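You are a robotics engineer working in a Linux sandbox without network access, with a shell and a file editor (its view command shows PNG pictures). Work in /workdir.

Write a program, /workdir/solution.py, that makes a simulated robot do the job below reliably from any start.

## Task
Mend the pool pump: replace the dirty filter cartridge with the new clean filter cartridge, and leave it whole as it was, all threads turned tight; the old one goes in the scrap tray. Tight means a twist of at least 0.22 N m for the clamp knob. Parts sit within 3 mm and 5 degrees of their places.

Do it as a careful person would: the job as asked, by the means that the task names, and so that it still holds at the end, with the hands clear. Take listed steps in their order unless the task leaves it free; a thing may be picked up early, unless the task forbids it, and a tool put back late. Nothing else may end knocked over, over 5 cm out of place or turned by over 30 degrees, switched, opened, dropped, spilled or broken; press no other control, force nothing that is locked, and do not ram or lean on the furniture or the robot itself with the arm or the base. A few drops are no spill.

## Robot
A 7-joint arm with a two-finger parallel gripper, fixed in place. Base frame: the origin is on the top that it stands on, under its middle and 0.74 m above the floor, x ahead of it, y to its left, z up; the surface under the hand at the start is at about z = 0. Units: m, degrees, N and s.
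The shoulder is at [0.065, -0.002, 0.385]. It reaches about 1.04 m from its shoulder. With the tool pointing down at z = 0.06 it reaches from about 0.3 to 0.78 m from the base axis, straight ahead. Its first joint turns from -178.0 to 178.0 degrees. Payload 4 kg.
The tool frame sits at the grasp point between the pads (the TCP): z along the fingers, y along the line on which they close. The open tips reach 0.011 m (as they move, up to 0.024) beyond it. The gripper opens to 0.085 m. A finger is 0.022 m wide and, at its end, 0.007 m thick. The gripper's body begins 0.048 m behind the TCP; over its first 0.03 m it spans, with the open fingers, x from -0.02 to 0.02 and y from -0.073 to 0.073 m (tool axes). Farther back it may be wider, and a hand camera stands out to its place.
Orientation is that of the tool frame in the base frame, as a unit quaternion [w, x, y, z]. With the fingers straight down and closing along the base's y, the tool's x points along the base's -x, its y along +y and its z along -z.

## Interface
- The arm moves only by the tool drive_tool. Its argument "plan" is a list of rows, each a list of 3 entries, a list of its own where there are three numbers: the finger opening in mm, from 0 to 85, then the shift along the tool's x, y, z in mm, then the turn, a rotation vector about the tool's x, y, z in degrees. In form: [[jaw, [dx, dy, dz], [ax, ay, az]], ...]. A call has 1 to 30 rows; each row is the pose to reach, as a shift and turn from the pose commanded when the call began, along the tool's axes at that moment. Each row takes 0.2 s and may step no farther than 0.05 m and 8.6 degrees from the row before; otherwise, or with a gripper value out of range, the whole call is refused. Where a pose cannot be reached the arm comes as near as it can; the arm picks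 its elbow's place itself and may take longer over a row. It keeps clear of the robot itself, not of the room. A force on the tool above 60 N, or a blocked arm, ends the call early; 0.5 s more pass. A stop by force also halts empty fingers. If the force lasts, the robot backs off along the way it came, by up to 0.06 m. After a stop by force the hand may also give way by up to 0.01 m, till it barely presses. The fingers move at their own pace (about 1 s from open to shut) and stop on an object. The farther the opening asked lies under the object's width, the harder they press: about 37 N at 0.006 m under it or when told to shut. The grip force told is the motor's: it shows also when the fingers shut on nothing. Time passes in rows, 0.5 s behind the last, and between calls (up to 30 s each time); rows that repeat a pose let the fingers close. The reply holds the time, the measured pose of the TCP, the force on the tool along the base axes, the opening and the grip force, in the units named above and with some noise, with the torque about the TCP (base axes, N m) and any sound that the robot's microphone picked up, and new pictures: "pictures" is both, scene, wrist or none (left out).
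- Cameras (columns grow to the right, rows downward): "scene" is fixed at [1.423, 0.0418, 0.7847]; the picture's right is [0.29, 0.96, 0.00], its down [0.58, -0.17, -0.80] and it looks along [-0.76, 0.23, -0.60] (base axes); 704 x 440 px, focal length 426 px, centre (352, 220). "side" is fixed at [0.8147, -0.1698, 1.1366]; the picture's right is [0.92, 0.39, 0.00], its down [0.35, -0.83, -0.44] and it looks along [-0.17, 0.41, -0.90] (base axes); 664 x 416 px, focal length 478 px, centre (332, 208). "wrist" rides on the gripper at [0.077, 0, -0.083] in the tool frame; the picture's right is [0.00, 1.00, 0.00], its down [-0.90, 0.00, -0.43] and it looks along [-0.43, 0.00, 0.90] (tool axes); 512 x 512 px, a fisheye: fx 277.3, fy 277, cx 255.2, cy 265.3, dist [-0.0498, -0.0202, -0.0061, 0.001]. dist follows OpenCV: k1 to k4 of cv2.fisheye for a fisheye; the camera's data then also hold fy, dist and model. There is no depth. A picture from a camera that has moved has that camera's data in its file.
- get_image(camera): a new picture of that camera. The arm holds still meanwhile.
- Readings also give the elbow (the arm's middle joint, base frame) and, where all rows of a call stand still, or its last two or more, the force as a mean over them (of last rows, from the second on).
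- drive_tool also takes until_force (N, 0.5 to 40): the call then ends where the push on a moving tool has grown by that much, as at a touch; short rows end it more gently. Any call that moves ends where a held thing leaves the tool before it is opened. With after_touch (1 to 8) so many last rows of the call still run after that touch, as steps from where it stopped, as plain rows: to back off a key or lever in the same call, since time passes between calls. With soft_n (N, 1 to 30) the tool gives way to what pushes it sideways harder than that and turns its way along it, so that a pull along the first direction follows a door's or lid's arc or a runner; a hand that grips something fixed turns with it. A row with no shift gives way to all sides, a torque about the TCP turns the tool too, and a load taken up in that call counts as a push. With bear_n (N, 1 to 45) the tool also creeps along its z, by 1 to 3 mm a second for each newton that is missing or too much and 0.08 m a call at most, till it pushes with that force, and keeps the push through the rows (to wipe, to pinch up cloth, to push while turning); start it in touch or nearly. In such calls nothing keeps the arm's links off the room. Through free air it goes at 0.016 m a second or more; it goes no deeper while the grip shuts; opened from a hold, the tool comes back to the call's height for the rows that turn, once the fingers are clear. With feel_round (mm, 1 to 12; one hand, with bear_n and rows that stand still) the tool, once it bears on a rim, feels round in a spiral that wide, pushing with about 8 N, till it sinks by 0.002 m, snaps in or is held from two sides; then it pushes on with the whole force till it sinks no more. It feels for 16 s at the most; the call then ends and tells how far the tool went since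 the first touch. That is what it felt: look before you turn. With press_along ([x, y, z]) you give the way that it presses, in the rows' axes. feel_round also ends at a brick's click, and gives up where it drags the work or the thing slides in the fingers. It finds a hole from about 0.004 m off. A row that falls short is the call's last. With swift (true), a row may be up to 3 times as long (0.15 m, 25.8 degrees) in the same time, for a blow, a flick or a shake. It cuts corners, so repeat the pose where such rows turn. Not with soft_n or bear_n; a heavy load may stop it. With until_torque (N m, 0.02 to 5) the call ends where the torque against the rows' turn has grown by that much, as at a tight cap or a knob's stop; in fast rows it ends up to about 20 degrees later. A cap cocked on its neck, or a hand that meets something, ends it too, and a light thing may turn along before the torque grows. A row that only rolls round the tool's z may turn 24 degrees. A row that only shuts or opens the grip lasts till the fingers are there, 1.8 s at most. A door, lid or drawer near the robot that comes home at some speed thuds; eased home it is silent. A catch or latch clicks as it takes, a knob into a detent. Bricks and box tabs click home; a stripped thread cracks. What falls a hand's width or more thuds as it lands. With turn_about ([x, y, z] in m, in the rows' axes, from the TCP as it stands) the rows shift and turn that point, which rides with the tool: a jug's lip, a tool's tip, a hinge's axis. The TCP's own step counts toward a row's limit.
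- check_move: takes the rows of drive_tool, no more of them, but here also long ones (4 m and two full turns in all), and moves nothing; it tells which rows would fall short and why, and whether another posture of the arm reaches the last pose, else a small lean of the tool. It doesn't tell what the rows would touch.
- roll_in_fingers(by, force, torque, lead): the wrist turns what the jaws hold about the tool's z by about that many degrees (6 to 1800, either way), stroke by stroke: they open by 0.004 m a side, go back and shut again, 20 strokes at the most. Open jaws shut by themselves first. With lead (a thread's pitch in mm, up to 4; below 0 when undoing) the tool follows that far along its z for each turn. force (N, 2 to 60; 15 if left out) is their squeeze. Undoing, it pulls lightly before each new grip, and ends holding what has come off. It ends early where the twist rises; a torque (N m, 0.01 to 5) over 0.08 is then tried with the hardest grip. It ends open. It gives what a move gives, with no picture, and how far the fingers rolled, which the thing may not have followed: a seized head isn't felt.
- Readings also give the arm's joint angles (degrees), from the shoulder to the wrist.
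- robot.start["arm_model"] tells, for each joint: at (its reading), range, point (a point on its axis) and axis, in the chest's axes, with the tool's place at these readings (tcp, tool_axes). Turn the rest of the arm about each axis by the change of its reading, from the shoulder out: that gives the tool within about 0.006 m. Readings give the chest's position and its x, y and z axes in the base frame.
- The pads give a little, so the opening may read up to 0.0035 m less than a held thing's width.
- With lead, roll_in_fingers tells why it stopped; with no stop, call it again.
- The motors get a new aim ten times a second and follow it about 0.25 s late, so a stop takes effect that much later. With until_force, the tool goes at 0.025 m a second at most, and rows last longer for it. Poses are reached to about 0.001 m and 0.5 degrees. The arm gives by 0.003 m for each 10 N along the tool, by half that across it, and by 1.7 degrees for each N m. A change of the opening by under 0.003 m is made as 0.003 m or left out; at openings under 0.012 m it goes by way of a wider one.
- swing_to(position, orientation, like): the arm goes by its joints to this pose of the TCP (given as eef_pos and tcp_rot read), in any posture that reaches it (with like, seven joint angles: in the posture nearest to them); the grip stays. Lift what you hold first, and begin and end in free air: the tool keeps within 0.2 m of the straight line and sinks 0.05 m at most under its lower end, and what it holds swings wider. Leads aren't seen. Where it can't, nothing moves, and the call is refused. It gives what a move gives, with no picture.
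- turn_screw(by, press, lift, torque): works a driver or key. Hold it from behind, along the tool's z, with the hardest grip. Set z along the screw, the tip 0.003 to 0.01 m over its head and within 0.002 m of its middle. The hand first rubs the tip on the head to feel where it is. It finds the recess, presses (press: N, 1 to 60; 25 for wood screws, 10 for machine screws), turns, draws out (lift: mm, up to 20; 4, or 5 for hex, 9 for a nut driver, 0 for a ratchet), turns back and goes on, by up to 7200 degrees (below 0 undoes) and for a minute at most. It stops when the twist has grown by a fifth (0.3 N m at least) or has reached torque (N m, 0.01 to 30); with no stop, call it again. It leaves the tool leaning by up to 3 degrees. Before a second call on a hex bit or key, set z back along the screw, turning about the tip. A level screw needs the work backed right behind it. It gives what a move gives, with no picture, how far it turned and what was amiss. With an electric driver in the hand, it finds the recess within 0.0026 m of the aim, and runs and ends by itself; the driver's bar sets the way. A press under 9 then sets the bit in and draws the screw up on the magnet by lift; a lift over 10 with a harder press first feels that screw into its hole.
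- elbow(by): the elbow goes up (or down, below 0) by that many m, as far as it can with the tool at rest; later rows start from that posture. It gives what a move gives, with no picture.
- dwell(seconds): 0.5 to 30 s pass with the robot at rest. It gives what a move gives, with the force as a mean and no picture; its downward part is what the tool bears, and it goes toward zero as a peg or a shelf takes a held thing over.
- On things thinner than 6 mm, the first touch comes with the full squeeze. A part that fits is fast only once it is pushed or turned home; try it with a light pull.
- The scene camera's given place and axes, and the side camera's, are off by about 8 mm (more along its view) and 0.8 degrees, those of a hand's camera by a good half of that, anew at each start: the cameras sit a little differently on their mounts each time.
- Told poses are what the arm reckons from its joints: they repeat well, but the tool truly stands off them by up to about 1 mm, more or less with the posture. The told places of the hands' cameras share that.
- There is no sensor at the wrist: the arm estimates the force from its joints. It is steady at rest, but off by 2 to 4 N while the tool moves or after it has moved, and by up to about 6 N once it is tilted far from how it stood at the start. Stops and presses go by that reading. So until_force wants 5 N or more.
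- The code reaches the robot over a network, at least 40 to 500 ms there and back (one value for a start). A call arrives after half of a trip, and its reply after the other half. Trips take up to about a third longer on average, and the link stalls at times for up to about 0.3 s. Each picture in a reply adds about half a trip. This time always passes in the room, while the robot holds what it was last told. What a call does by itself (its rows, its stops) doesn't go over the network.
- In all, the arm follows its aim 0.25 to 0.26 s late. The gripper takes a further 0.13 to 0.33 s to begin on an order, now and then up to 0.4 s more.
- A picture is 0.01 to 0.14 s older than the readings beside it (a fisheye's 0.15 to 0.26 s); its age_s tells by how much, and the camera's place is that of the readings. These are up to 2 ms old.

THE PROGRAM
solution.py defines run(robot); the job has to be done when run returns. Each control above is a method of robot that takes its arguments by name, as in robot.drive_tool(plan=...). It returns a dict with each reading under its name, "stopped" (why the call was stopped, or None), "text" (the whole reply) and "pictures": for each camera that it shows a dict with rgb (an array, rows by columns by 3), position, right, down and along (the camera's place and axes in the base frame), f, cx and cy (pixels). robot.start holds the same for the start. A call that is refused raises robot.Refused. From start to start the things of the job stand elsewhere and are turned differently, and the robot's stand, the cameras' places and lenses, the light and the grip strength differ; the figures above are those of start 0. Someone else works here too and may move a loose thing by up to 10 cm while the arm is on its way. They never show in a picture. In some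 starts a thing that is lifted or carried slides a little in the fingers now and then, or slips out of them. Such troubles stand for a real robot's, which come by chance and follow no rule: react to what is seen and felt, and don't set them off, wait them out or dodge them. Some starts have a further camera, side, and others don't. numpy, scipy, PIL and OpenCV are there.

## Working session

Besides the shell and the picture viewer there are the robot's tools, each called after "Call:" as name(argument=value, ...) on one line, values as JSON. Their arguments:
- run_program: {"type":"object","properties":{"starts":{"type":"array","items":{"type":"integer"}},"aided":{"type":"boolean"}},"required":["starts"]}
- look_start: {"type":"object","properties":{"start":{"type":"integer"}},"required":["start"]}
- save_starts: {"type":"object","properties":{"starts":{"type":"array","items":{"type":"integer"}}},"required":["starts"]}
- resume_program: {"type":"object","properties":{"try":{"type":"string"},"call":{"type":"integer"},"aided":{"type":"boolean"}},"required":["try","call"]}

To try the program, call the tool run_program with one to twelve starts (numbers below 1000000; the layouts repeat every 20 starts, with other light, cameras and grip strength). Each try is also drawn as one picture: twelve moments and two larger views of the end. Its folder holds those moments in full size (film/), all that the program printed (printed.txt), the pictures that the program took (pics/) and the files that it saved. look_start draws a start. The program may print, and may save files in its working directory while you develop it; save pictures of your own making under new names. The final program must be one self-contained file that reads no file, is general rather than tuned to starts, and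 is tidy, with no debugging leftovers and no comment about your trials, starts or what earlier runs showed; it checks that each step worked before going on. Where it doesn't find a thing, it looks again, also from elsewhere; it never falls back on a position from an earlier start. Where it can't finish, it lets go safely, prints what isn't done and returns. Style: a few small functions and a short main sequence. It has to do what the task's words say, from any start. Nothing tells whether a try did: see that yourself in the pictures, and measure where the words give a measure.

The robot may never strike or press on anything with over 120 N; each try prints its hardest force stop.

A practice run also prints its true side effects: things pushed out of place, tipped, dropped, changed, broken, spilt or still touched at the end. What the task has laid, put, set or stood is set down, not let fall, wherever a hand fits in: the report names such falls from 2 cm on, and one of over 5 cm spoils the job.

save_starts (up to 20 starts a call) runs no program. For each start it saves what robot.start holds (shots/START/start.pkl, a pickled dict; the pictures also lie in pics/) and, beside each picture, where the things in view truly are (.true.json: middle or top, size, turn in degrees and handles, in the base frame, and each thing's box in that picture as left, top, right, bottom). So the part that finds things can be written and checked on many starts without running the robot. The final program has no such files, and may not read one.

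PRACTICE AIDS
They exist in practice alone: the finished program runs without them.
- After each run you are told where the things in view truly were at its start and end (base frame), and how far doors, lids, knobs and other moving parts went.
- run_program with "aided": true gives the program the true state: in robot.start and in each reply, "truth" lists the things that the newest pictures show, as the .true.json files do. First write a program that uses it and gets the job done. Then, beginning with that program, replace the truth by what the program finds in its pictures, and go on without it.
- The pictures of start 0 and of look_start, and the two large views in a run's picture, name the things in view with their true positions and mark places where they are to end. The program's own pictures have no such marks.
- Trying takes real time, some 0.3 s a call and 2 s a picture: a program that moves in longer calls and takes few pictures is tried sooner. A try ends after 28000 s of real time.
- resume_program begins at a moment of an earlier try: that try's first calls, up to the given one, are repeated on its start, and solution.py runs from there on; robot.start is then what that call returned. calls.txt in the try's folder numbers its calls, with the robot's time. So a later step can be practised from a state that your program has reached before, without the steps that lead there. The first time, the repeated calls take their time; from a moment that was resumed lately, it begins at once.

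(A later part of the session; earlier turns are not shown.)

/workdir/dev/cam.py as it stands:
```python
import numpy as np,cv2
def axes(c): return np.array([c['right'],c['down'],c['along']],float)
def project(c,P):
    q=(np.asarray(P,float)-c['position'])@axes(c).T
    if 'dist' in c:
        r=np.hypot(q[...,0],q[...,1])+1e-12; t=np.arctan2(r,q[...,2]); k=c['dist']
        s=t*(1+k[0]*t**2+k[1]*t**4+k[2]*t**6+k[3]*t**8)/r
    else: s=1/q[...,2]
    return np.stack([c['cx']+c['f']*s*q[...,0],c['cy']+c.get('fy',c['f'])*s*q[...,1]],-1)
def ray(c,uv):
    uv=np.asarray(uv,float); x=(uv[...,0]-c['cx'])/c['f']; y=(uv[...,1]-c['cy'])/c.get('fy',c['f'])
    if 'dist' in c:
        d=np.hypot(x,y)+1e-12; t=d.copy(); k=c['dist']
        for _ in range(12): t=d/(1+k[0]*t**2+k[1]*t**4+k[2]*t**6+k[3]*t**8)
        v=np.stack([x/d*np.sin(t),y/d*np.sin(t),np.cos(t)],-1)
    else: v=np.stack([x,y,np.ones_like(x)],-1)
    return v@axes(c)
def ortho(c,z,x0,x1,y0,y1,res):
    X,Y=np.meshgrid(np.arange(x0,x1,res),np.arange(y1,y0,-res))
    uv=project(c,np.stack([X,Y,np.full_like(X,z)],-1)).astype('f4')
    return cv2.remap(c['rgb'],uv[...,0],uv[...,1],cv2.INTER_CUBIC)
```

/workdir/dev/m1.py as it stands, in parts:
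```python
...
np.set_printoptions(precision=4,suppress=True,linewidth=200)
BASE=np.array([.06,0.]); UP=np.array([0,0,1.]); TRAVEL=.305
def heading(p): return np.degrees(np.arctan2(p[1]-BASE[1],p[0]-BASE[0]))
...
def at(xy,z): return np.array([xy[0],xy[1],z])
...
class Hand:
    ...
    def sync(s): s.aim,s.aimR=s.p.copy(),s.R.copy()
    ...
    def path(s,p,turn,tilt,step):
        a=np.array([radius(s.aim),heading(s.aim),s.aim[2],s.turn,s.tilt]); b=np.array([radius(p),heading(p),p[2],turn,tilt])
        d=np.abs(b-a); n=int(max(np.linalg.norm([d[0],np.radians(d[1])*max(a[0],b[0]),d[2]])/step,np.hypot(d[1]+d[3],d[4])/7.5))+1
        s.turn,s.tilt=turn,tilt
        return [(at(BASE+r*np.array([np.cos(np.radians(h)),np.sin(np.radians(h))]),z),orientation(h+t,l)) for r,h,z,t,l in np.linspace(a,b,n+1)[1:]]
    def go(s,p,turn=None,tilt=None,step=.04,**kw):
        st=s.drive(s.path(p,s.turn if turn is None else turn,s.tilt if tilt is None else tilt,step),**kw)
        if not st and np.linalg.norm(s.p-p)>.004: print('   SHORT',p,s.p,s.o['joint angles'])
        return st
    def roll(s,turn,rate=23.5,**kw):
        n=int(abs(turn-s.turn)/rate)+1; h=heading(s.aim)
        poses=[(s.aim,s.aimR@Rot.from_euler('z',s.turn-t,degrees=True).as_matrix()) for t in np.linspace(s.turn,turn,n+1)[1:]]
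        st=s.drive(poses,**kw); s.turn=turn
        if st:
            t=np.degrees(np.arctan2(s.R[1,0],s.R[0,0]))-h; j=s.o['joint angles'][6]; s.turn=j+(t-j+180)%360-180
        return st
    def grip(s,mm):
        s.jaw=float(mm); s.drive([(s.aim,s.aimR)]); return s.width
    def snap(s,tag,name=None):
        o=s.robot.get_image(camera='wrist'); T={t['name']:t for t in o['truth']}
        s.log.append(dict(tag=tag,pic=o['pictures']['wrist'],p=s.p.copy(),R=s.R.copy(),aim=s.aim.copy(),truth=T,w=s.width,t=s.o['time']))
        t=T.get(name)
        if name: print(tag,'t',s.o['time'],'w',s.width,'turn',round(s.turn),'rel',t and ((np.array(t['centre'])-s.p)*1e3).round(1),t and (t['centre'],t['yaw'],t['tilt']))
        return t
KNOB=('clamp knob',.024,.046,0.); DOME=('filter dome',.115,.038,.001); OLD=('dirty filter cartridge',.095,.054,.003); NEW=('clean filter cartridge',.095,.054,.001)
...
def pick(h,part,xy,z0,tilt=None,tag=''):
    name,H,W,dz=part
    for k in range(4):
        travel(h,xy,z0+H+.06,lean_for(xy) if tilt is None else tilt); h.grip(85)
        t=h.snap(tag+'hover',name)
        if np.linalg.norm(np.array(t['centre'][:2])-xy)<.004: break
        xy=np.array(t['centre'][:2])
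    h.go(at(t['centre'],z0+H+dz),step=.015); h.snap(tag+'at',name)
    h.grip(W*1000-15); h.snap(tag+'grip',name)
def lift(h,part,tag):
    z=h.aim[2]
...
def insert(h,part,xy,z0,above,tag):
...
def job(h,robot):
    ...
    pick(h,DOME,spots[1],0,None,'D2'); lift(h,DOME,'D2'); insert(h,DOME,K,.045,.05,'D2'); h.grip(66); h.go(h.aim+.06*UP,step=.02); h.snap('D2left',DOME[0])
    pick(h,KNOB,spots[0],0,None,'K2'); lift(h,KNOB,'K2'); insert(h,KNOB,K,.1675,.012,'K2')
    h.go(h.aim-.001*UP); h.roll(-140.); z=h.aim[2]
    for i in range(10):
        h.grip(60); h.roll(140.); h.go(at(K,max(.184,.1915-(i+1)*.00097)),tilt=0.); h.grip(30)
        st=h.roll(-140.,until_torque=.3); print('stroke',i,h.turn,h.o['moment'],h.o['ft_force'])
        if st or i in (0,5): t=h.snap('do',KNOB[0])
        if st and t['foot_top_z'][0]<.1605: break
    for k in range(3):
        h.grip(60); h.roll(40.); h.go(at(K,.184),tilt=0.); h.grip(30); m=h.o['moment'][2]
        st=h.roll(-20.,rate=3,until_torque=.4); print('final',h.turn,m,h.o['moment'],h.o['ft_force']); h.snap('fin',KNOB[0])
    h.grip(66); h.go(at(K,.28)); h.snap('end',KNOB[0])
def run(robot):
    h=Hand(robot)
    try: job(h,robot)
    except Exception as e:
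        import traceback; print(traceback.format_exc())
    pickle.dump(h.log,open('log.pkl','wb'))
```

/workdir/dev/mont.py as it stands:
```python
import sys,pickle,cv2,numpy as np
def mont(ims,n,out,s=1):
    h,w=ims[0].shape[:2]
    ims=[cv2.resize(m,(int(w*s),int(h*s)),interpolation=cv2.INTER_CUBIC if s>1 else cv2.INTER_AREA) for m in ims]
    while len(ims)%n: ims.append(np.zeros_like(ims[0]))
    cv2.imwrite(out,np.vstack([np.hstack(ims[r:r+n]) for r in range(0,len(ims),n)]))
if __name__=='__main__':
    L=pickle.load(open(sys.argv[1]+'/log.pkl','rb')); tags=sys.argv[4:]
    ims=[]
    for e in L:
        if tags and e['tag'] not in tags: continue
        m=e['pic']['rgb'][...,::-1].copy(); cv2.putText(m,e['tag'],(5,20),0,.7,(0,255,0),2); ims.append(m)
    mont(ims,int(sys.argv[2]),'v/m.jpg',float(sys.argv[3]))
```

```bash
cd /workdir; cat > dev/an1.py <<'E'
import pickle,sys,numpy as np
np.set_printoptions(precision=1,suppress=True,linewidth=200)
N={'K':'clamp knob','D':'filter dome','O':'dirty filter cartridge','N':'clean filter cartridge'}
for d in sys.argv[1:]:
    L=pickle.load(open(d+'/log.pkl','rb')); print('==',d); ref=None; last={}
    for e in L:
        tag=e['tag']; n=N.get(tag[0])
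        if n and n in e['truth']:
            t=e['truth'][n]; rel=e['R'].T@(np.array(t['centre'])-e['p'])*1e3
            if tag.endswith('grip'): ref=(tag[:-4],rel)
            elif ref and tag.startswith(ref[0]) and not tag.endswith('left') and 1.6<np.abs(rel-ref[1]).max()<30: print('  slide',tag,rel-ref[1],t['tilt'],e['w'])
        for k,t in e['truth'].items():
            c=np.array(t.get('centre',t.get('top')))
            if k in last and np.linalg.norm(c-last[k])>.0025 and (k!=n or tag.endswith(('hover','at','grip'))) and tag not in('undo','koff','kup','do','pull') and c[2]<.09 and last[k][2]<.09: print('  moved',k,tag,e['t'],last[k]*1e3,c*1e3,t.get('tilt'),'tcp',e['p']*1e3)
            last[k]=c
E
python3 dev/an1.py runs/007_* | cut -c1-150; grep -h -E "gripforce|SHORT|FEEL" runs/007_start{0,10,13,18}/printed.txt; grep -h -B1 -A3 "^D2hover" runs/007_start2/printed.txt | cut -c1-150;  grep -h -A2 "^Nhover" runs/007_start6/printed.txt | cut -c1-150; sed -n 22,34p runs/007_start0/calls.txt
```

```text
== runs/007_start0
== runs/007_start10
  slide D1l2 [ 0.1 -0.4  7.3] 0 0.0352
  slide D1low [0.2 0.4 7.6] 0 0.0352
  slide D1touch [-0.1 -0.   6.5] 0 0.0352
== runs/007_start13
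  slide D1l2 [-0.3 -0.3  6.2] 0 0.0353
  slide D1low [-0.7 -1.   7. ] 0 0.0353
  slide D1touch [-0.4 -0.4  5.6] 0 0.0353
== runs/007_start18
== runs/007_start2
  moved filter dome D2at 212.5 [605.  -3.  58.] [622. -61.  57.] 0 tcp [608.   -6.7 123.6]
  moved filter dome D2grip 218.2 [622. -61.  57.] [622. -35.  70.] 24 tcp [606.4  -2.6 118.9]
== runs/007_start6
  moved clean filter cartridge Nat 219.4 [309. 206.  48.] [349. 243.  48.] 0 tcp [308.6 206.2  95.1]
  moved filter dome D2at 254.8 [424. 471.  58.] [457. 457.  58.] 0 tcp [436.3 426.3  75.8]
  slide D2l1 [ 1.  -0.2  2.7] 3 0.0698
  slide D2l2 [  7.2 -12.3  21.4] 0 0.0335
gripforce 36.9
gripforce 36.8
gripforce 44.6
gripforce 28.3
Nleft t 205.3 w 0.0801 turn 0 rel [   0.8    0.1 -128.8] ([0.477, -0.088, 0.078], -162.0, 0)
D2hover t 211.0 w 0.0848 turn 0 rel [   1.2    0.2 -116.9] ([0.605, -0.003, 0.058], -33.0, 0)
   SHORT [ 0.605 -0.003  0.116] [ 0.608  -0.0067  0.1236] [10.6, 50.9, 19.1, 85.5, -19.4, 46.2, 14.8]
D2at t 212.5 w 0.0865 turn 0 rel [ 14.  -54.3 -66.6] ([0.622, -0.061, 0.057], -33.0, 0)
D2grip t 218.2 w 0.0328 turn 0 rel [ 15.6 -32.4 -48.9] ([0.622, -0.035, 0.07], -31.0, 24)
Nhover t 217.5 w 0.0846 turn 0 rel [   0.2    0.  -106.7] ([0.309, 0.206, 0.048], -172.0, 0)
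Nat t 219.4 w 0.0846 turn 0 rel [ 40.4  36.8 -47.1] ([0.349, 0.243, 0.048], -176.0, 0)
Ngrip t 221.7 w 0.0386 turn 0 rel [ 40.2  36.4 -47.6] ([0.349, 0.243, 0.048], -176.0, 0)
22 37.7 s get_image
23 38.6 s drive_tool
24 39.9 s drive_tool
25 44.4 s drive_tool
26 45.4 s drive_tool
27 46.8 s drive_tool
28 51.2 s drive_tool
29 52.5 s drive_tool
30 56.9 s drive_tool
31 57.8 s drive_tool
32 59.2 s drive_tool
33 63.6 s drive_tool
34 64.8 s drive_tool
```

```bash
cd /workdir; cat > dev/mont2.py <<'E'
import sys,pickle,cv2,numpy as np
from mont import mont
# usage: scale crop(x0,x1,y0,y1) tags(comma) dirs...
s=float(sys.argv[1]); x0,x1,y0,y1=map(int,sys.argv[2].split(',')); tags=sys.argv[3].split(','); ims=[]
for d in sys.argv[4:]:
    L=pickle.load(open(d+'/log.pkl','rb'))
    for t in tags:
        t,_,k=t.partition(':'); E=[e for e in L if e['tag']==t]
        m=E[int(k or 0)]['pic']['rgb'][y0:y1,x0:x1,::-1].copy() if E else np.zeros((y1-y0,x1-x0,3),'u1')
        cv2.putText(m,d.split('start')[-1]+' '+t,(3,12),0,.4,(0,255,0),1); ims.append(m)
mont(ims,len(tags),'v/m.jpg',s)
E
python3 dev/mont2.py 1.1 130,390,100,400 cal:2,cal:4,K2at,K2l2,D1l2,Nnear runs/007_start{0,10,13,18}
```

```text
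(no output)
```

View /workdir/v/m.jpg

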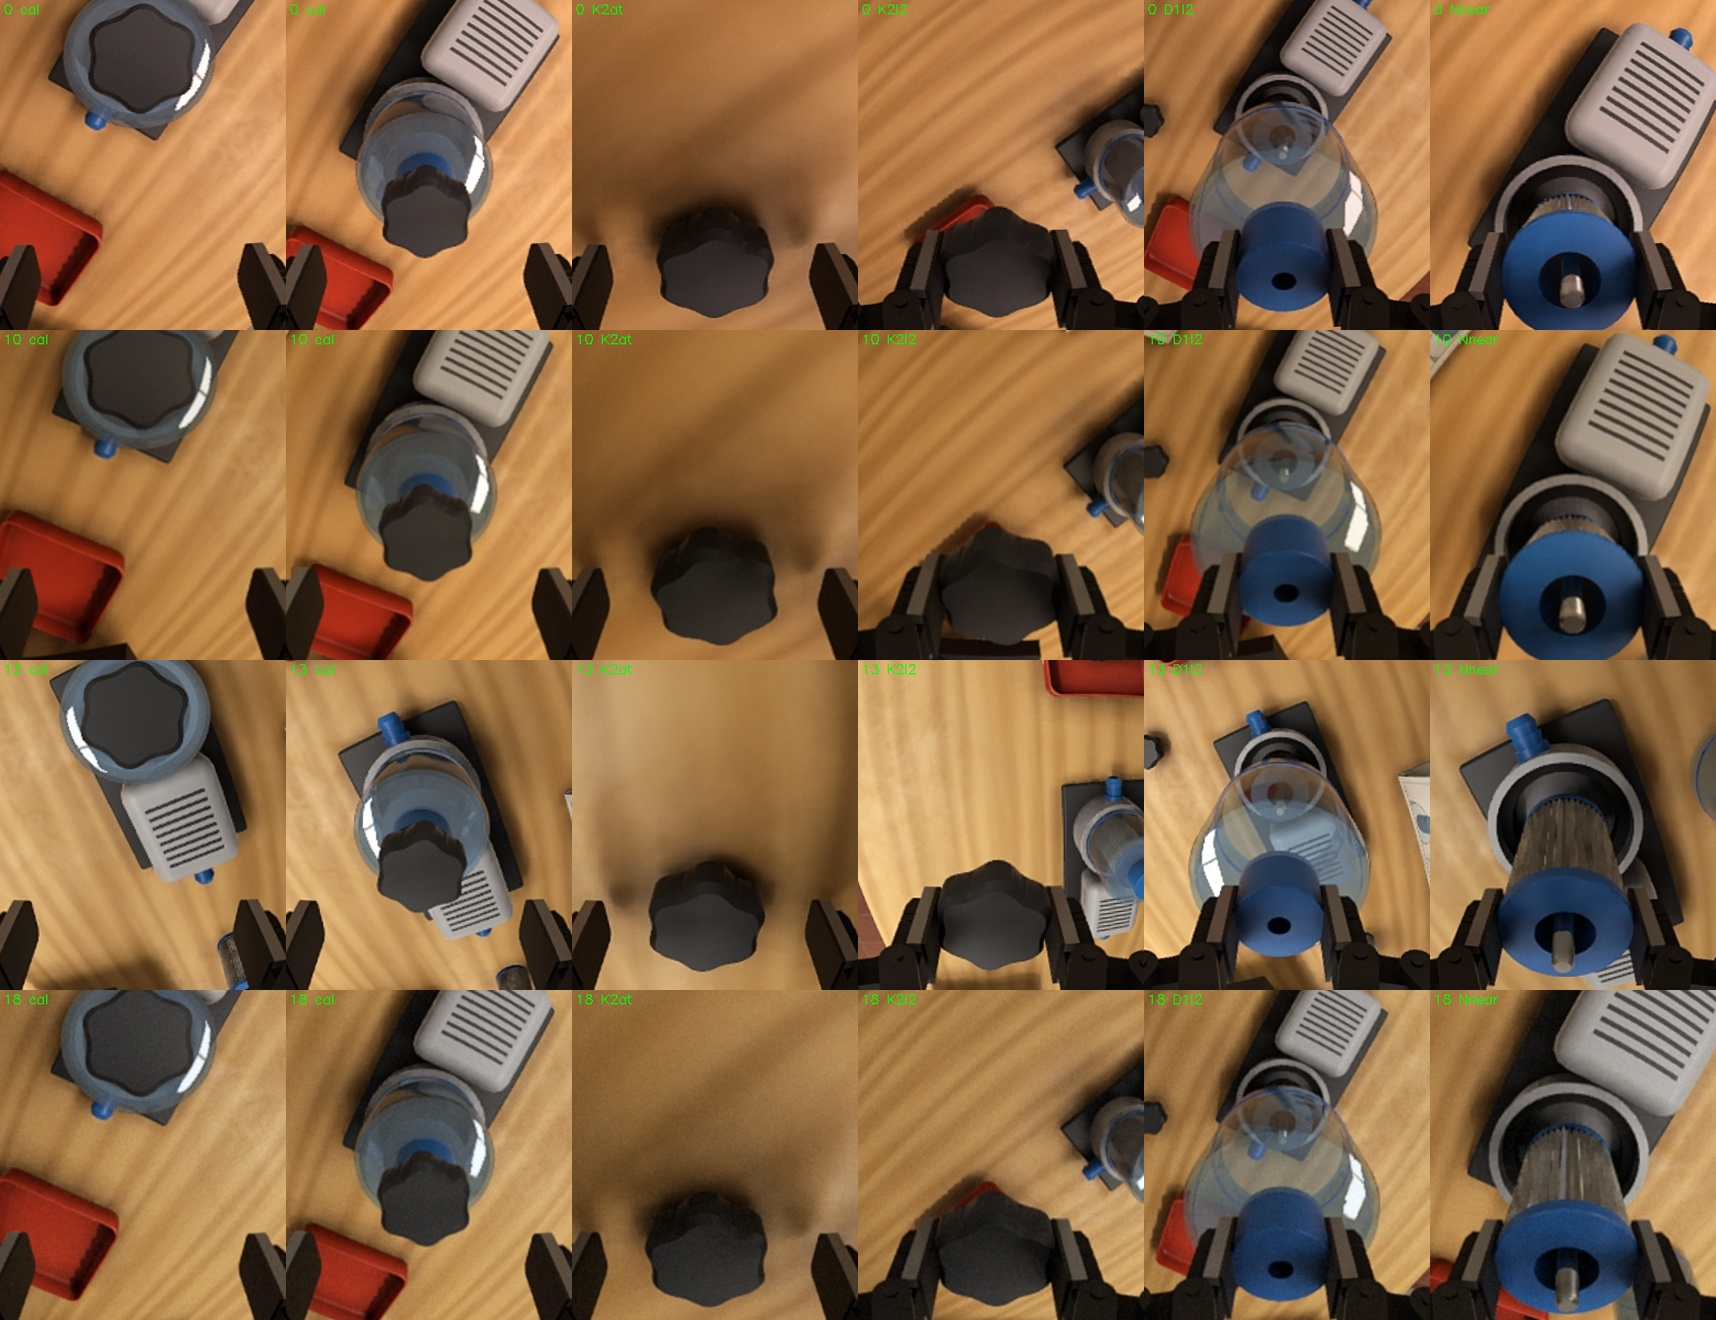

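```bash
cd /workdir; python3 - <<'E'
s=open('dev/m1.py').read()
s=s.replace("BASE=np.array","import builtins\nOUT=[]\ndef print(*a): OUT.append(' '.join(map(str,a)))\nBASE=np.array",1)
s=s.replace("print('   SHORT',p,s.p,s.o['joint angles'])","print('   SHORT',p,s.p,s.o['joint angles']); s.sync()")
s=s.replace('''        if np.linalg.norm(np.array(t['centre'][:2])-xy)<.004: break
        xy=np.array(t['centre'][:2])
    h.go(at(t['centre'],z0+H+dz),step=.015); h.snap(tag+'at',name)
''','''        if np.linalg.norm(np.array(t['centre'][:2])-xy)<.004:
            st=h.go(at(t['centre'],z0+H+dz),step=.005,until_force=6); t=h.snap(tag+'at',name)
            if not st and np.linalg.norm(np.array(t['centre'][:2])-xy)<.004: break
        xy=np.array(t['centre'][:2])
''')
s=s.replace("h.grip(W*1000-15); h.snap(tag+'grip',name)","h.grip(W*1000-15); h.snap(tag+'grip',name); h.held=(name,h.width)")
s=s.replace("        if name: print(tag,","""        if getattr(s,'held',None) and s.jaw<45 and s.width<s.held[1]-.006:
            for k in range(2):
                s.robot.dwell(seconds=2); o=s.robot.get_image(camera='scene'); print('LOST',tag,s.held,[x for x in o['truth'] if x['name']==s.held[0]])
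            raise RuntimeError('lost '+tag)
        if s.jaw>55: s.held=None
        if name: print(tag,""")
a=s.index("    for k in range(3):\n        h.grip(60); h.roll(40.)"); b=s.index("    h.grip(66); h.go(at(K,.28))")
s=s[:a]+'''    def azim():
        c=h.robot.get_image(camera='wrist'); r=c['pictures']['wrist']['right']; return np.degrees(np.arctan2(r[1],r[0])),[t['yaw'] for t in c['truth'] if t['name']==KNOB[0]]
    def twist(by):
        h.grip(60); h.roll(40.); h.go(at(K,.184),tilt=0.); h.grip(30); a0=azim(); m0=h.o['moment'][2]
        h.roll(40.-by,rate=2); a1=azim(); m1=h.o['moment'][2]; h.grip(60); a2=azim(); m2=h.o['moment'][2]
        print('TWIST',by,'knob',a0[1],a1[1],a2[1],'lag',round((a1[0]-a0[0]+by)/1.7,2),'relax',round((a1[0]-a2[0])/1.7,2),'Mz',m0,m1,m2,'d',round(m1-m2,2),round(m1-m0,2))
    for by in (6,6,6,6,6,12,25): twist(by)
'''+s[b:]
s=s.replace("    pickle.dump(h.log,open('log.pkl','wb'))","    pickle.dump(h.log,open('log.pkl','wb')); open('out.txt','w').write('\\n'.join(OUT)); builtins.print([l[:300] for l in OUT if 'LOST' in l][-1:])")
open('dev/m2.py','w').write(s); open('solution.py','w').write(s)
E
python3 -c "import ast;ast.parse(open('/workdir/solution.py').read())"
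```

```text
(no output)
```

Call:
run_program(starts=[1,3,4,5,8,9,11,12,15,16,17,19], aided=true)

```text
start 1: the program ran to its end; ended at 424 s after 295 calls; force stops 0; side effects: none; picture: runs/008_start1/film.png
truly, at the start (base frame, m): clean filter cartridge middle [0.749, -0.273, 0.048], turned 111.0 degrees; filter dome middle [0.513, -0.124, 0.103], turned -45.0 degrees; clamp knob middle [0.513, -0.124, 0.172], turned -45.0 degrees; dirty filter cartridge middle [0.513, -0.124, 0.078], turned -45.0 degrees; scrap dish top [0.329, 0.06, 0.004], turned -45.0 degrees
truly, at the end (base frame, m): clean filter cartridge middle [0.513, -0.124, 0.078], turned 118.0 degrees; filter dome middle [0.513, -0.124, 0.103], turned -45.0 degrees; clamp knob middle [0.512, -0.124, 0.172], turned -142.0 degrees; dirty filter cartridge middle [0.329, 0.06, 0.052], turned -17.0 degrees; scrap dish top [0.329, 0.06, 0.004], turned -45.0 degrees; pool pump middle [0.55, -0.161, 0.086], turned -45.0 degrees; scrap tray middle [0.329, 0.06, 0.018], turned -45.0 degrees
[]

start 3: the program ran to its end; ended at 520 s after 297 calls; force stops 0; side effects: none; picture: runs/008_start3/film.png
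truly, at the start (base frame, m): clean filter cartridge middle [0.535, 0.614, 0.048], turned -133.0 degrees; filter dome middle [0.265, 0.513, 0.103], turned 45.0 degrees; clamp knob middle [0.265, 0.513, 0.172], turned 45.0 degrees; dirty filter cartridge middle [0.265, 0.513, 0.078], turned 45.0 degrees; scrap dish top [0.081, 0.329, 0.004], turned 45.0 degrees
truly, at the end (base frame, m): clean filter cartridge middle [0.265, 0.514, 0.078], turned -117.0 degrees; filter dome middle [0.265, 0.514, 0.103], turned 45.0 degrees; clamp knob middle [0.265, 0.513, 0.172], turned -64.0 degrees; dirty filter cartridge middle [0.081, 0.33, 0.052], turned 64.0 degrees; scrap dish top [0.081, 0.329, 0.004], turned 45.0 degrees; pool pump middle [0.303, 0.551, 0.086], turned 45.0 degrees; scrap tray middle [0.081, 0.329, 0.018], turned 45.0 degrees; leaflet middle [0.313, 0.847, 0.133], turned 42.0 degrees
[]

start 4: the program ran to its end; ended at 449 s after 295 calls; force stops 0; side effects: none; picture: runs/008_start4/film.png
truly, at the start (base frame, m): clean filter cartridge middle [0.441, -0.235, 0.048], turned 170.0 degrees; filter dome middle [0.513, -0.124, 0.103], turned -45.0 degrees; clamp knob middle [0.513, -0.124, 0.172], turned -45.0 degrees; dirty filter cartridge middle [0.513, -0.124, 0.078], turned -45.0 degrees; scrap dish top [0.329, 0.06, 0.004], turned -45.0 degrees; scrap tray middle [0.329, 0.06, 0.018], turned -45.0 degrees
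truly, at the end (base frame, m): clean filter cartridge middle [0.517, -0.122, 0.078], turned -176.0 degrees; filter dome middle [0.518, -0.122, 0.103], turned -46.0 degrees; clamp knob middle [0.517, -0.122, 0.172], turned -161.0 degrees; dirty filter cartridge middle [0.329, 0.058, 0.052], turned -17.0 degrees; scrap dish top [0.329, 0.06, 0.004], turned -45.0 degrees; pool pump middle [0.554, -0.161, 0.086], turned -47.0 degrees; scrap tray middle [0.329, 0.06, 0.018], turned -45.0 degrees; leaflet middle [0.888, -0.102, 0.133], turned -53.0 degrees
[]

start 5: the program ran to its end; ended at 412 s after 295 calls; force stops 0; side effects: none; picture: runs/008_start5/film.png
truly, at the start (base frame, m): clean filter cartridge middle [0.731, -0.328, 0.048], turned 61.0 degrees; filter dome middle [0.513, -0.124, 0.103], turned -45.0 degrees; clamp knob middle [0.513, -0.124, 0.172], turned -45.0 degrees; dirty filter cartridge middle [0.513, -0.124, 0.078], turned -45.0 degrees; scrap dish top [0.329, 0.06, 0.004], turned -45.0 degrees; pool pump middle [0.551, -0.161, 0.086], turned -45.0 degrees
truly, at the end (base frame, m): clean filter cartridge middle [0.512, -0.125, 0.078], turned 71.0 degrees; filter dome middle [0.513, -0.124, 0.103], turned -39.0 degrees; clamp knob middle [0.513, -0.124, 0.172], turned -133.0 degrees; dirty filter cartridge middle [0.329, 0.059, 0.052], turned -14.0 degrees; scrap dish top [0.329, 0.06, 0.004], turned -45.0 degrees; pool pump middle [0.55, -0.162, 0.086], turned -45.0 degrees; scrap tray middle [0.329, 0.06, 0.018], turned -45.0 degrees
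[]

start 8: the program ran to its end; ended at 478 s after 295 calls; force stops 0; side effects: none; picture: runs/008_start8/film.png
truly, at the start (base frame, m): clean filter cartridge middle [0.791, 0.221, 0.048], turned 91.0 degrees; filter dome middle [0.5, 0.275, 0.103], turned 0.0 degrees; clamp knob middle [0.5, 0.275, 0.172], turned 0.0 degrees; dirty filter cartridge middle [0.5, 0.275, 0.078], turned 0.0 degrees; scrap dish top [0.24, 0.275, 0.004], turned 0.0 degrees
truly, at the end (base frame, m): clean filter cartridge middle [0.5, 0.276, 0.078], turned 106.0 degrees; filter dome middle [0.501, 0.276, 0.103], turned 1.0 degrees; clamp knob middle [0.5, 0.275, 0.172], turned -94.0 degrees; dirty filter cartridge middle [0.24, 0.275, 0.052], turned 25.0 degrees; scrap dish top [0.24, 0.275, 0.004], turned 0.0 degrees; pool pump middle [0.554, 0.275, 0.086], turned 0.0 degrees; scrap tray middle [0.24, 0.275, 0.018], turned 0.0 degrees
[]

start 9: the program ran to its end; ended at 445 s after 302 calls; force stops 0; side effects: none; picture: runs/008_start9/film.png
truly, at the start (base frame, m): clean filter cartridge middle [0.293, 0.254, 0.048], turned 106.0 degrees; filter dome middle [0.275, 0.5, 0.103], turned -90.0 degrees; clamp knob middle [0.275, 0.5, 0.172], turned -90.0 degrees; dirty filter cartridge middle [0.275, 0.5, 0.078], turned -90.0 degrees; scrap dish top [0.275, 0.76, 0.004], turned -90.0 degrees; pool pump middle [0.275, 0.446, 0.086], turned -90.0 degrees; leaflet middle [0.562, 0.272, 0.133], turned -90.0 degrees
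truly, at the end (base frame, m): clean filter cartridge middle [0.274, 0.5, 0.078], turned 112.0 degrees; filter dome middle [0.275, 0.5, 0.103], turned -91.0 degrees; clamp knob middle [0.274, 0.5, 0.172], turned 163.0 degrees; dirty filter cartridge middle [0.275, 0.761, 0.052], turned -85.0 degrees; scrap dish top [0.275, 0.76, 0.004], turned -90.0 degrees; pool pump middle [0.275, 0.447, 0.086], turned -90.0 degrees; scrap tray middle [0.275, 0.76, 0.018], turned -90.0 degrees; leaflet middle [0.565, 0.272, 0.133], turned -90.0 degrees
[]

start 11: the program ran to its end; ended at 543 s after 295 calls; force stops 0; side effects: none; picture: runs/008_start11/film.png
truly, at the start (base frame, m): clean filter cartridge middle [0.613, -0.3, 0.048], turned -40.0 degrees; filter dome middle [0.477, -0.088, 0.103], turned -45.0 degrees; clamp knob middle [0.477, -0.088, 0.172], turned -45.0 degrees; dirty filter cartridge middle [0.477, -0.088, 0.078], turned -45.0 degrees; scrap dish top [0.293, 0.096, 0.004], turned -45.0 degrees; pool pump middle [0.515, -0.126, 0.086], turned -45.0 degrees
truly, at the end (base frame, m): clean filter cartridge middle [0.477, -0.087, 0.078], turned -23.0 degrees; filter dome middle [0.477, -0.089, 0.103], turned -45.0 degrees; clamp knob middle [0.476, -0.088, 0.172], turned -152.0 degrees; dirty filter cartridge middle [0.292, 0.096, 0.052], turned -11.0 degrees; scrap dish top [0.293, 0.096, 0.004], turned -45.0 degrees; pool pump middle [0.514, -0.126, 0.086], turned -45.0 degrees; scrap tray middle [0.293, 0.096, 0.018], turned -45.0 degrees
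[]

start 12: the program ran to its end; ended at 193 s after 111 calls; force stops 0; side effects: none; picture: runs/008_start12/film.png
truly, at the start (base frame, m): clean filter cartridge middle [0.709, -0.286, 0.048], turned -23.0 degrees; filter dome middle [0.513, -0.124, 0.103], turned -45.0 degrees; clamp knob middle [0.513, -0.124, 0.172], turned -45.0 degrees; dirty filter cartridge middle [0.513, -0.124, 0.078], turned -45.0 degrees; scrap dish top [0.329, 0.06, 0.004], turned -45.0 degrees
truly, at the end (base frame, m): clean filter cartridge middle [0.709, -0.286, 0.048], turned -23.0 degrees; filter dome middle [0.336, -0.159, 0.058], turned -53.0 degrees; clamp knob middle [0.55, 0.052, 0.012], turned -81.0 degrees; dirty filter cartridge middle [0.512, -0.123, 0.078], turned -43.0 degrees; scrap dish top [0.329, 0.06, 0.004], turned -45.0 degrees; pool pump middle [0.55, -0.162, 0.086], turned -45.0 degrees; scrap tray middle [0.329, 0.06, 0.018], turned -45.0 degrees; leaflet middle [0.859, -0.084, 0.133], turned -40.0 degrees
["LOST Ol2 ('dirty filter cartridge', 0.0541) [{'name': 'dirty filter cartridge', 'centre': [0.512, -0.123, 0.078], 'size': [0.054, 0.054, 0.095], 'yaw': -43.0, 'tilt': 0, 'foot_top_z': [0.03, 0.125]}]"]

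start 15: the program ran to its end; ended at 449 s after 302 calls; force stops 0; side effects: none; picture: runs/008_start15/film.png
truly, at the start (base frame, m): clean filter cartridge middle [0.306, 0.262, 0.048], turned -174.0 degrees; filter dome middle [0.275, 0.5, 0.103], turned -90.0 degrees; clamp knob middle [0.275, 0.5, 0.172], turned -90.0 degrees; dirty filter cartridge middle [0.275, 0.5, 0.078], turned -90.0 degrees; scrap dish top [0.275, 0.76, 0.004], turned -90.0 degrees; leaflet middle [0.563, 0.27, 0.133], turned -82.0 degrees; pool pump middle [0.275, 0.446, 0.086], turned -90.0 degrees
truly, at the end (base frame, m): clean filter cartridge middle [0.275, 0.5, 0.078], turned -154.0 degrees; filter dome middle [0.275, 0.5, 0.103], turned -90.0 degrees; clamp knob middle [0.275, 0.5, 0.172], turned 169.0 degrees; dirty filter cartridge middle [0.276, 0.76, 0.052], turned -83.0 degrees; scrap dish top [0.275, 0.76, 0.004], turned -90.0 degrees; pool pump middle [0.275, 0.447, 0.086], turned -90.0 degrees; scrap tray middle [0.275, 0.76, 0.018], turned -90.0 degrees; leaflet middle [0.58, 0.266, 0.133], turned -86.0 degrees
[]

start 16: the program ran to its end; ended at 457 s after 295 calls; force stops 0; side effects: none; picture: runs/008_start16/film.png
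truly, at the start (base frame, m): clean filter cartridge middle [0.342, 0.247, 0.048], turned 103.0 degrees; filter dome middle [0.275, 0.5, 0.103], turned -90.0 degrees; clamp knob middle [0.275, 0.5, 0.172], turned -90.0 degrees; dirty filter cartridge middle [0.275, 0.5, 0.078], turned -90.0 degrees; scrap dish top [0.275, 0.76, 0.004], turned -90.0 degrees; leaflet middle [0.536, 0.21, 0.133], turned -79.0 degrees
truly, at the end (base frame, m): clean filter cartridge middle [0.275, 0.501, 0.078], turned 128.0 degrees; filter dome middle [0.275, 0.501, 0.103], turned -90.0 degrees; clamp knob middle [0.275, 0.501, 0.172], turned 161.0 degrees; dirty filter cartridge middle [0.274, 0.76, 0.052], turned -83.0 degrees; scrap dish top [0.275, 0.76, 0.004], turned -90.0 degrees; pool pump middle [0.275, 0.447, 0.086], turned -90.0 degrees; scrap tray middle [0.275, 0.76, 0.018], turned -90.0 degrees; leaflet middle [0.536, 0.21, 0.133], turned -79.0 degrees
[]

start 17: the program ran to its end; ended at 413 s after 295 calls; force stops 0; side effects: none; picture: runs/008_start17/film.png
truly, at the start (base frame, m): clean filter cartridge middle [0.775, 0.236, 0.048], turned 70.0 degrees; filter dome middle [0.4, 0.275, 0.103], turned 0.0 degrees; clamp knob middle [0.4, 0.275, 0.172], turned 0.0 degrees; dirty filter cartridge middle [0.4, 0.275, 0.078], turned 0.0 degrees; scrap dish top [0.14, 0.275, 0.004], turned 0.0 degrees; pool pump middle [0.454, 0.275, 0.086], turned 0.0 degrees
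truly, at the end (base frame, m): clean filter cartridge middle [0.4, 0.276, 0.078], turned 90.0 degrees; filter dome middle [0.4, 0.275, 0.103], turned 0.0 degrees; clamp knob middle [0.4, 0.275, 0.172], turned -94.0 degrees; dirty filter cartridge middle [0.14, 0.275, 0.052], turned 34.0 degrees; scrap dish top [0.14, 0.275, 0.004], turned 0.0 degrees; pool pump middle [0.453, 0.275, 0.086], turned 0.0 degrees; scrap tray middle [0.14, 0.275, 0.018], turned 0.0 degrees
[]

start 19: the program ran to its end; ended at 486 s after 295 calls; force stops 0; side effects: none; picture: runs/008_start19/film.png
truly, at the start (base frame, m): clean filter cartridge middle [0.762, -0.331, 0.048], turned -70.0 degrees; filter dome middle [0.477, -0.088, 0.103], turned -45.0 degrees; clamp knob middle [0.477, -0.088, 0.172], turned -45.0 degrees; dirty filter cartridge middle [0.477, -0.088, 0.078], turned -45.0 degrees; scrap dish top [0.293, 0.096, 0.004], turned -45.0 degrees
truly, at the end (base frame, m): clean filter cartridge middle [0.477, -0.088, 0.078], turned -57.0 degrees; filter dome middle [0.477, -0.088, 0.103], turned -44.0 degrees; clamp knob middle [0.477, -0.088, 0.172], turned -158.0 degrees; dirty filter cartridge middle [0.294, 0.097, 0.052], turned -14.0 degrees; scrap dish top [0.293, 0.096, 0.004], turned -45.0 degrees; pool pump middle [0.515, -0.126, 0.086], turned -45.0 degrees; scrap tray middle [0.293, 0.096, 0.018], turned -45.0 degrees
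[]
```

```bash
cd /workdir; python3 dev/an1.py runs/008_* | cut -c1-130 | awk '/slide/{k=substr($2,1,2); if(k==p)next; p=k} /==/{p=""} {print}'; grep -E "SHORT|FEEL|SOUND|Error" runs/008_*/out.txt | cut -c1-170
```

```text
== runs/008_start1
== runs/008_start11
  slide Ol2 [0.3 0.2 1.7] 0 0.054
== runs/008_start12
== runs/008_start15
  slide Nl1 [-1.   0.8  1.7] 0 0.0532
== runs/008_start16
== runs/008_start17
== runs/008_start19
== runs/008_start3
  slide K2felt [-2.3 -0.2 -1. ] 1 0.0444
== runs/008_start4
  moved clean filter cartridge end 448.6 [ 512. -125.   78.] [ 517. -122.   78.] 0 tcp [ 512.7 -124.3  280.1]
  moved pool pump end 448.6 [ 550. -162.   86.] [ 554. -161.   86.] 0 tcp [ 512.7 -124.3  280.1]
== runs/008_start5
== runs/008_start8
== runs/008_start9
  slide D1low [-0.1  0.1  9.5] 0 0.0352
  moved clean filter cartridge Nat 204.6 [293. 254.  48.] [218. 235.  48.] 0 tcp [292.3 254.   95.6]
  slide Ntouch [-1.2  0.1  4.4] 0 0.052
  slide D2l2 [-0.1 -0.5  6. ] 0 0.0352
  slide K2near [-0.3 -0.2 -1.6] 0 0.044
runs/008_start12/out.txt:    raise RuntimeError('lost '+tag)
runs/008_start12/out.txt:RuntimeError: lost Ol2
runs/008_start3/out.txt:   FEEL None
runs/008_start3/out.txt:   SHORT [0.265  0.513  0.1905] [0.2696 0.5063 0.181 ] [37.7, 62.4, -63.7, 81.0, 57.0, 71.5, 101.5]
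```

```bash
cd /workdir; tail -14 runs/008_start12/out.txt | head -8 | cut -c1-150; echo; grep -A9 "^K2over" runs/008_start3/out.txt | cut -c1-150; echo; grep -E "^(N|D1|D2)(grip|l1|l2|low|look|over|near|touch)" runs/008_start9/out.txt | cut -c1-100 | sed 's/turn 0 rel//' | head -12; for s in 1 4 9 17; do grep gripforce runs/008_start$s/out.txt; grep TWIST runs/008_start$s/out.txt; done; grep -h gripforce runs/008_*/out.txt | tr '\n' ' '
```

```text
LOST Ol2 ('dirty filter cartridge', 0.0541) [{'name': 'dirty filter cartridge', 'centre': [0.512, -0.123, 0.078], 'size': [0.054, 0.054, 0.095], 'yaw'
Traceback (most recent call last):
  File "solution.py", line 143, in run
    try: job(h,robot)
         ~~~^^^^^^^^^
  File "solution.py", line 123, in job
    pick(h,OLD,K,.03,lean_for(tray),'O'); lift(h,OLD,'O'); put(h,OLD,tray,.004,'O')
                                          ~~~~^^^^^^^^^^^

K2over t 315.7 w 0.0448 turn 0 rel [ -0.3  -0.9 -11.3] ([0.265, 0.512, 0.294], -12.0, 1)
   err [-0.2  0.2 -0.5]
K2near t 318.1 w 0.0448 turn 0 rel [ -0.1  -0.1 -11. ] ([0.265, 0.514, 0.192], -12.0, 1)
K2touch t 320.3 w 0.0448 turn 0 rel [ -0.5  -0.5 -12.1] ([0.265, 0.514, 0.183], -12.0, 0)
   FEEL None
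K2felt t 338.3 w 0.0444 turn 0 rel [ -1.3  -2.  -11.2] ([0.265, 0.512, 0.18], -8.0, 1)
   SHORT [0.265  0.513  0.1905] [0.2696 0.5063 0.181 ] [37.7, 62.4, -63.7, 81.0, 57.0, 71.5, 101.5]
stroke 0 -140.0 [0.02, -0.23, 0.06] [-5.2, 8.7, 3.1]
do t 356.3 w 0.0448 turn -140 rel [-0.2  1.  -5.7] ([0.265, 0.513, 0.178], -62.0, 0)
stroke 1 -140.0 [0.33, -0.16, 0.02] [0.6, -2.8, 0.4]

D1grip t 153.6 w 0.0352  [ -0.1  -0.1 -57.4] ([0.275, 0.5, 0.103], -90.0, 0)
D1l1 t 155.2 w 0.0352  [ -0.1   0.2 -58.2] ([0.275, 0.501, 0.133], -90.0, 0)
D1l2 t 157.2 w 0.0352  [ -0.3   0.1 -58.1] ([0.274, 0.5, 0.247], -90.0, 0)
D1low t 160.8 w 0.0352  [  0.   -0.3 -66.9] ([0.425, 0.47, 0.074], -105.0, 0)
D1touch t 162.9 w 0.0352  [ -0.1   0.3 -66.8] ([0.425, 0.47, 0.058], -105.0, 0)
Ngrip t 215.4 w 0.0535  [  0.2   0.9 -48.2] ([0.218, 0.236, 0.048], 108.0, 0)
Nl1 t 217.0 w 0.0535  [ -0.3   0.9 -48.7] ([0.217, 0.236, 0.077], 108.0, 0)
Nl2 t 219.5 w 0.0535  [ -0.3   0.2 -48.3] ([0.217, 0.235, 0.257], 108.0, 0)
Nlook t 222.4 w 0.0527  [ -0.5  -0.4 -48.7] ([0.25, 0.443, 0.256], 116.0, 0)
Nover t 223.7 w 0.0527  [  0.   -0.4 -48.4] ([0.275, 0.499, 0.256], 116.0, 0)
Nnear t 226.1 w 0.0527  [ -0.2   0.  -48.3] ([0.275, 0.5, 0.108], 116.0, 0)
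Ntouch t 228.7 w 0.052  [ -0.3  -0.5 -52.6] ([0.275, 0.499, 0.078], 112.0, 0)
gripforce 27.9
TWIST 6 knob [-119.0] [-123.0] [-123.0] lag 0.44 relax 0.38 Mz -0.16 0.35 -0.13 d 0.48 0.51
TWIST 6 knob [-123.0] [-128.0] [-128.0] lag 0.55 relax 0.65 Mz 0.14 0.42 -0.08 d 0.5 0.28
TWIST 6 knob [-128.0] [-132.0] [-132.0] lag 0.56 relax 0.65 Mz 0.0 0.44 -0.14 d 0.58 0.44
TWIST 6 knob [-132.0] [-137.0] [-137.0] lag 0.77 relax 0.68 Mz -0.24 0.63 -0.08 d 0.71 0.87
TWIST 6 knob [-137.0] [-140.0] [-140.0] lag 0.83 relax 0.99 Mz -0.14 0.48 -0.11 d 0.59 0.62
TWIST 12 knob [-140.0] [-141.0] [-141.0] lag 0.77 relax 0.87 Mz 0.31 0.75 0.02 d 0.73 0.44
TWIST 25 knob [-141.0] [-142.0] [-142.0] lag 0.2 relax 0.04 Mz -0.37 -0.26 -0.12 d -0.14 0.11
gripforce 44.0
TWIST 6 knob [-121.0] [-126.0] [-126.0] lag 0.3 relax 0.15 Mz -0.06 0.4 -0.02 d 0.42 0.46
TWIST 6 knob [-126.0] [-131.0] [-131.0] lag 0.17 relax 0.1 Mz 0.3 0.56 0.14 d 0.42 0.26
TWIST 6 knob [-131.0] [-136.0] [-136.0] lag 0.31 relax 0.09 Mz 0.56 0.61 0.0 d 0.61 0.05
TWIST 6 knob [-136.0] [-141.0] [-142.0] lag 0.45 relax 0.69 Mz 0.18 0.93 0.21 d 0.72 0.75
TWIST 6 knob [-142.0] [-145.0] [-145.0] lag 0.72 relax 0.23 Mz -0.62 0.19 0.19 d 0.0 0.81
TWIST 12 knob [-145.0] [-151.0] [-151.0] lag 1.43 relax 1.35 Mz 0.16 0.94 0.25 d 0.69 0.78
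TWIST 25 knob [-151.0] [-160.0] [-161.0] lag 1.28 relax -0.1 Mz 0.19 1.06 0.0 d 1.06 0.87
gripforce 33.6
TWIST 6 knob [172.0] [172.0] [172.0] lag 0.31 relax 0.13 Mz -0.36 0.24 0.04 d 0.2 0.6
TWIST 6 knob [172.0] [172.0] [172.0] lag 0.22 relax 0.11 Mz -0.07 0.17 -0.01 d 0.18 0.24
TWIST 6 knob [172.0] [172.0] [172.0] lag 0.41 relax 0.4 Mz 0.13 0.42 0.07 d 0.35 0.29
TWIST 6 knob [172.0] [171.0] [171.0] lag 0.46 relax 0.44 Mz -0.25 0.48 0.18 d 0.3 0.73
TWIST 6 knob [171.0] [171.0] [171.0] lag -0.09 relax -0.1 Mz 0.08 -0.15 0.08 d -0.23 -0.23
TWIST 12 knob [171.0] [171.0] [171.0] lag 0.74 relax 0.15 Mz 0.27 0.86 0.15 d 0.71 0.59
TWIST 25 knob [171.0] [163.0] [163.0] lag 0.79 relax 0.83 Mz 0.3 0.81 -0.02 d 0.83 0.51
gripforce 28.8
TWIST 6 knob [-69.0] [-74.0] [-74.0] lag 0.46 relax 0.06 Mz -0.08 0.28 -0.05 d 0.33 0.36
TWIST 6 knob [-74.0] [-79.0] [-79.0] lag 0.41 relax 0.39 Mz 0.19 0.3 -0.15 d 0.45 0.11
TWIST 6 knob [-79.0] [-84.0] [-84.0] lag 0.37 relax 0.34 Mz -0.12 0.57 -0.1 d 0.67 0.69
TWIST 6 knob [-84.0] [-88.0] [-89.0] lag 0.54 relax 0.68 Mz -0.43 0.63 0.03 d 0.6 1.06
TWIST 6 knob [-89.0] [-89.0] [-89.0] lag 0.8 relax 0.7 Mz -0.28 0.63 -0.06 d 0.69 0.91
TWIST 12 knob [-89.0] [-94.0] [-94.0] lag 1.07 relax 0.99 Mz 0.01 0.89 0.09 d 0.8 0.88
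TWIST 25 knob [-94.0] [-94.0] [-94.0] lag 0.49 relax 0.38 Mz -0.11 0.45 -0.03 d 0.48 0.56
gripforce 27.9 gripforce 32.6 gripforce 25.0 gripforce 32.7 gripforce 44.4 gripforce 28.8 gripforce 33.7 gripforce 29.5 gripforce 44.0 gripforce 26.2 gripforce 24.5 gripforce 33.6 
```

```bash
cd /workdir; grep -B5 "^LOST" runs/008_start12/out.txt | head -5 | cut -c1-150; tail -8 runs/008_start12/calls.txt; for s in 1 3 4 5 8 9 11 12 15 16 17 19; do echo -n "$s $(grep gripforce runs/008_start$s/out.txt) : "; grep TWIST runs/008_start$s/out.txt | awk '{printf "%s/%s ", $13, $16}'; echo; done; grep -h "^off" runs/00[78]_*/{out,printed}.txt 2>/dev/null| cut -c1-22 | sort | uniq -c;  grep -h "^pull stop\|^pull None" runs/008_*/out.txt | awk '{printf "%s %.4f; ", $5, $9}'; echo;  for s in 1 3 4 5 8 9 11 15 16 17 19; do grep -c "torque grew" runs/008_start$s/out.txt; done | tr '\n' ' '
```

```text
Ohover t 177.8 w 0.0853 turn 0 rel [  -0.3    0.7 -107.1] ([0.513, -0.124, 0.078], -45.0, 0)
Oat t 181.1 w 0.0853 turn 0 rel [ -0.2   1.  -49.9] ([0.513, -0.124, 0.078], -45.0, 0)
Ogrip t 182.8 w 0.0541 turn 0 rel [ -1.4   0.8 -50.4] ([0.512, -0.124, 0.078], -45.0, 0)
Ol1 t 184.5 w 0.0541 turn 0 rel [ -1.4   0.7 -50.7] ([0.512, -0.124, 0.108], -45.0, 0)
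   STOP 186.6 stopped in row 7: the held thing left the tool; the commanded pose is now the measured one
104 184.5 s drive_tool
105 184.7 s get_image
106 186.6 s drive_tool
107 186.8 s get_image
108 189.6 s dwell
109 189.7 s get_image
110 192.5 s dwell
111 192.7 s get_image
1 gripforce 27.9 : 0.35/0.48 0.42/0.5 0.44/0.58 0.63/0.71 0.48/0.59 0.75/0.73 -0.26/-0.14 
3 gripforce 29.5 : 0.62/0.48 0.77/0.68 0.9/0.83 0.35/0.33 0.9/0.89 1.14/0.97 0.58/0.49 
4 gripforce 44.0 : 0.4/0.42 0.56/0.42 0.61/0.61 0.93/0.72 0.19/0.0 0.94/0.69 1.06/1.06 
5 gripforce 26.2 : 0.23/0.33 0.39/0.39 0.47/0.37 0.35/0.45 0.48/0.53 0.4/0.42 0.72/0.71 
8 gripforce 24.5 : 0.74/0.7 0.62/0.59 0.92/0.83 0.9/0.87 1.08/0.83 0.89/0.79 0.5/0.37 
9 gripforce 33.6 : 0.24/0.2 0.17/0.18 0.42/0.35 0.48/0.3 -0.15/-0.23 0.86/0.71 0.81/0.83 
11 gripforce 32.6 : 0.44/0.45 0.23/0.2 0.66/0.67 0.76/0.75 0.79/0.69 0.98/0.96 0.89/0.81 
12 gripforce 25.0 : 
15 gripforce 32.7 : 0.34/0.45 0.76/0.83 1.02/0.89 0.8/0.87 0.71/0.79 1.01/1.18 0.72/0.79 
16 gripforce 44.4 : 0.25/0.28 0.49/0.51 -0.24/-0.18 0.82/0.93 0.49/0.5 0.63/0.6 1.05/1.13 
17 gripforce 28.8 : 0.28/0.33 0.3/0.45 0.57/0.67 0.63/0.6 0.63/0.69 0.89/0.8 0.45/0.48 
19 gripforce 33.7 : 0.62/0.56 0.53/0.51 0.36/0.28 0.39/0.4 0.56/0.49 0.89/0.87 0.43/0.32 
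     17 off None
      1 off stopped in row 4: 
4: -0.0001; 4: 0.0010; 5: 0.0010; 5: 0.0006; 6: 0.0017; 4: 0.0007; 5: 0.0012; 5: 0.0006; 7: 0.0020; 5: 0.0011; 6: 0.0011; 6: 0.0015; 
1 1 1 1 1 1 1 3 1 1 1 
```

```bash
cd /workdir; cat > v/b.py <<'E'
import sys;sys.path.insert(0,'dev')
from cam import *; from mont import mont; import pickle
L=pickle.load(open('runs/008_start17/log.pkl','rb')); L7=pickle.load(open('runs/003_start7/log.pkl','rb'))+pickle.load(open('runs/002_start7/log.pkl','rb'))
def get(L,t,k=0): return [e for e in L if e['tag']==t][k]['pic']
ims=[]
for c,z,xy in [(get(L,'cal',2),.182,(.4,.275)),(get(L7,'dtop'),.16,(.5,.275)),(get(L7,'stop'),.058,(.5,.275)),(get(L7,'dtable'),.115,(.519,.105))]:
    h=.06; m=ortho(c,z,xy[0]-h,xy[0]+h,xy[1]-h,xy[1]+h,.00025)[...,::-1].copy()
    for k in range(0,480,40): cv2.line(m,(k,235),(k,245),(0,255,0),1)
    ims.append(m)
def side(c,xy,z0):
    d=np.array(xy)-c['position'][:2]; d/=np.linalg.norm(d); S,Z=np.meshgrid(np.arange(-.06,.06,.00025),np.arange(z0+.12,z0,-.00025)[:480])
    P=np.stack([xy[0]-d[1]*S,xy[1]+d[0]*S,Z],-1); uv=project(c,P).astype('f4'); m=cv2.remap(c['rgb'],uv[...,0],uv[...,1],cv2.INTER_CUBIC)[...,::-1]
    m=(255*(m/255.)**.6).astype('u1').copy()
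    for k in range(0,480,40): cv2.line(m,(235,k),(245,k),(0,255,0),1)
    return m
ims+=[side(get(L7,'side'),(.5,.275),.09),side(get(L7,'sside'),(.5,.275),0.),side(get(L7,'dtable'),(.716,.155),0.),side(get(L7,'stop'),(.519,.105),0.01)]
mont(ims,4,'v/m.jpg',1)
E
python3 v/b.py
```

```text
(no output)
```

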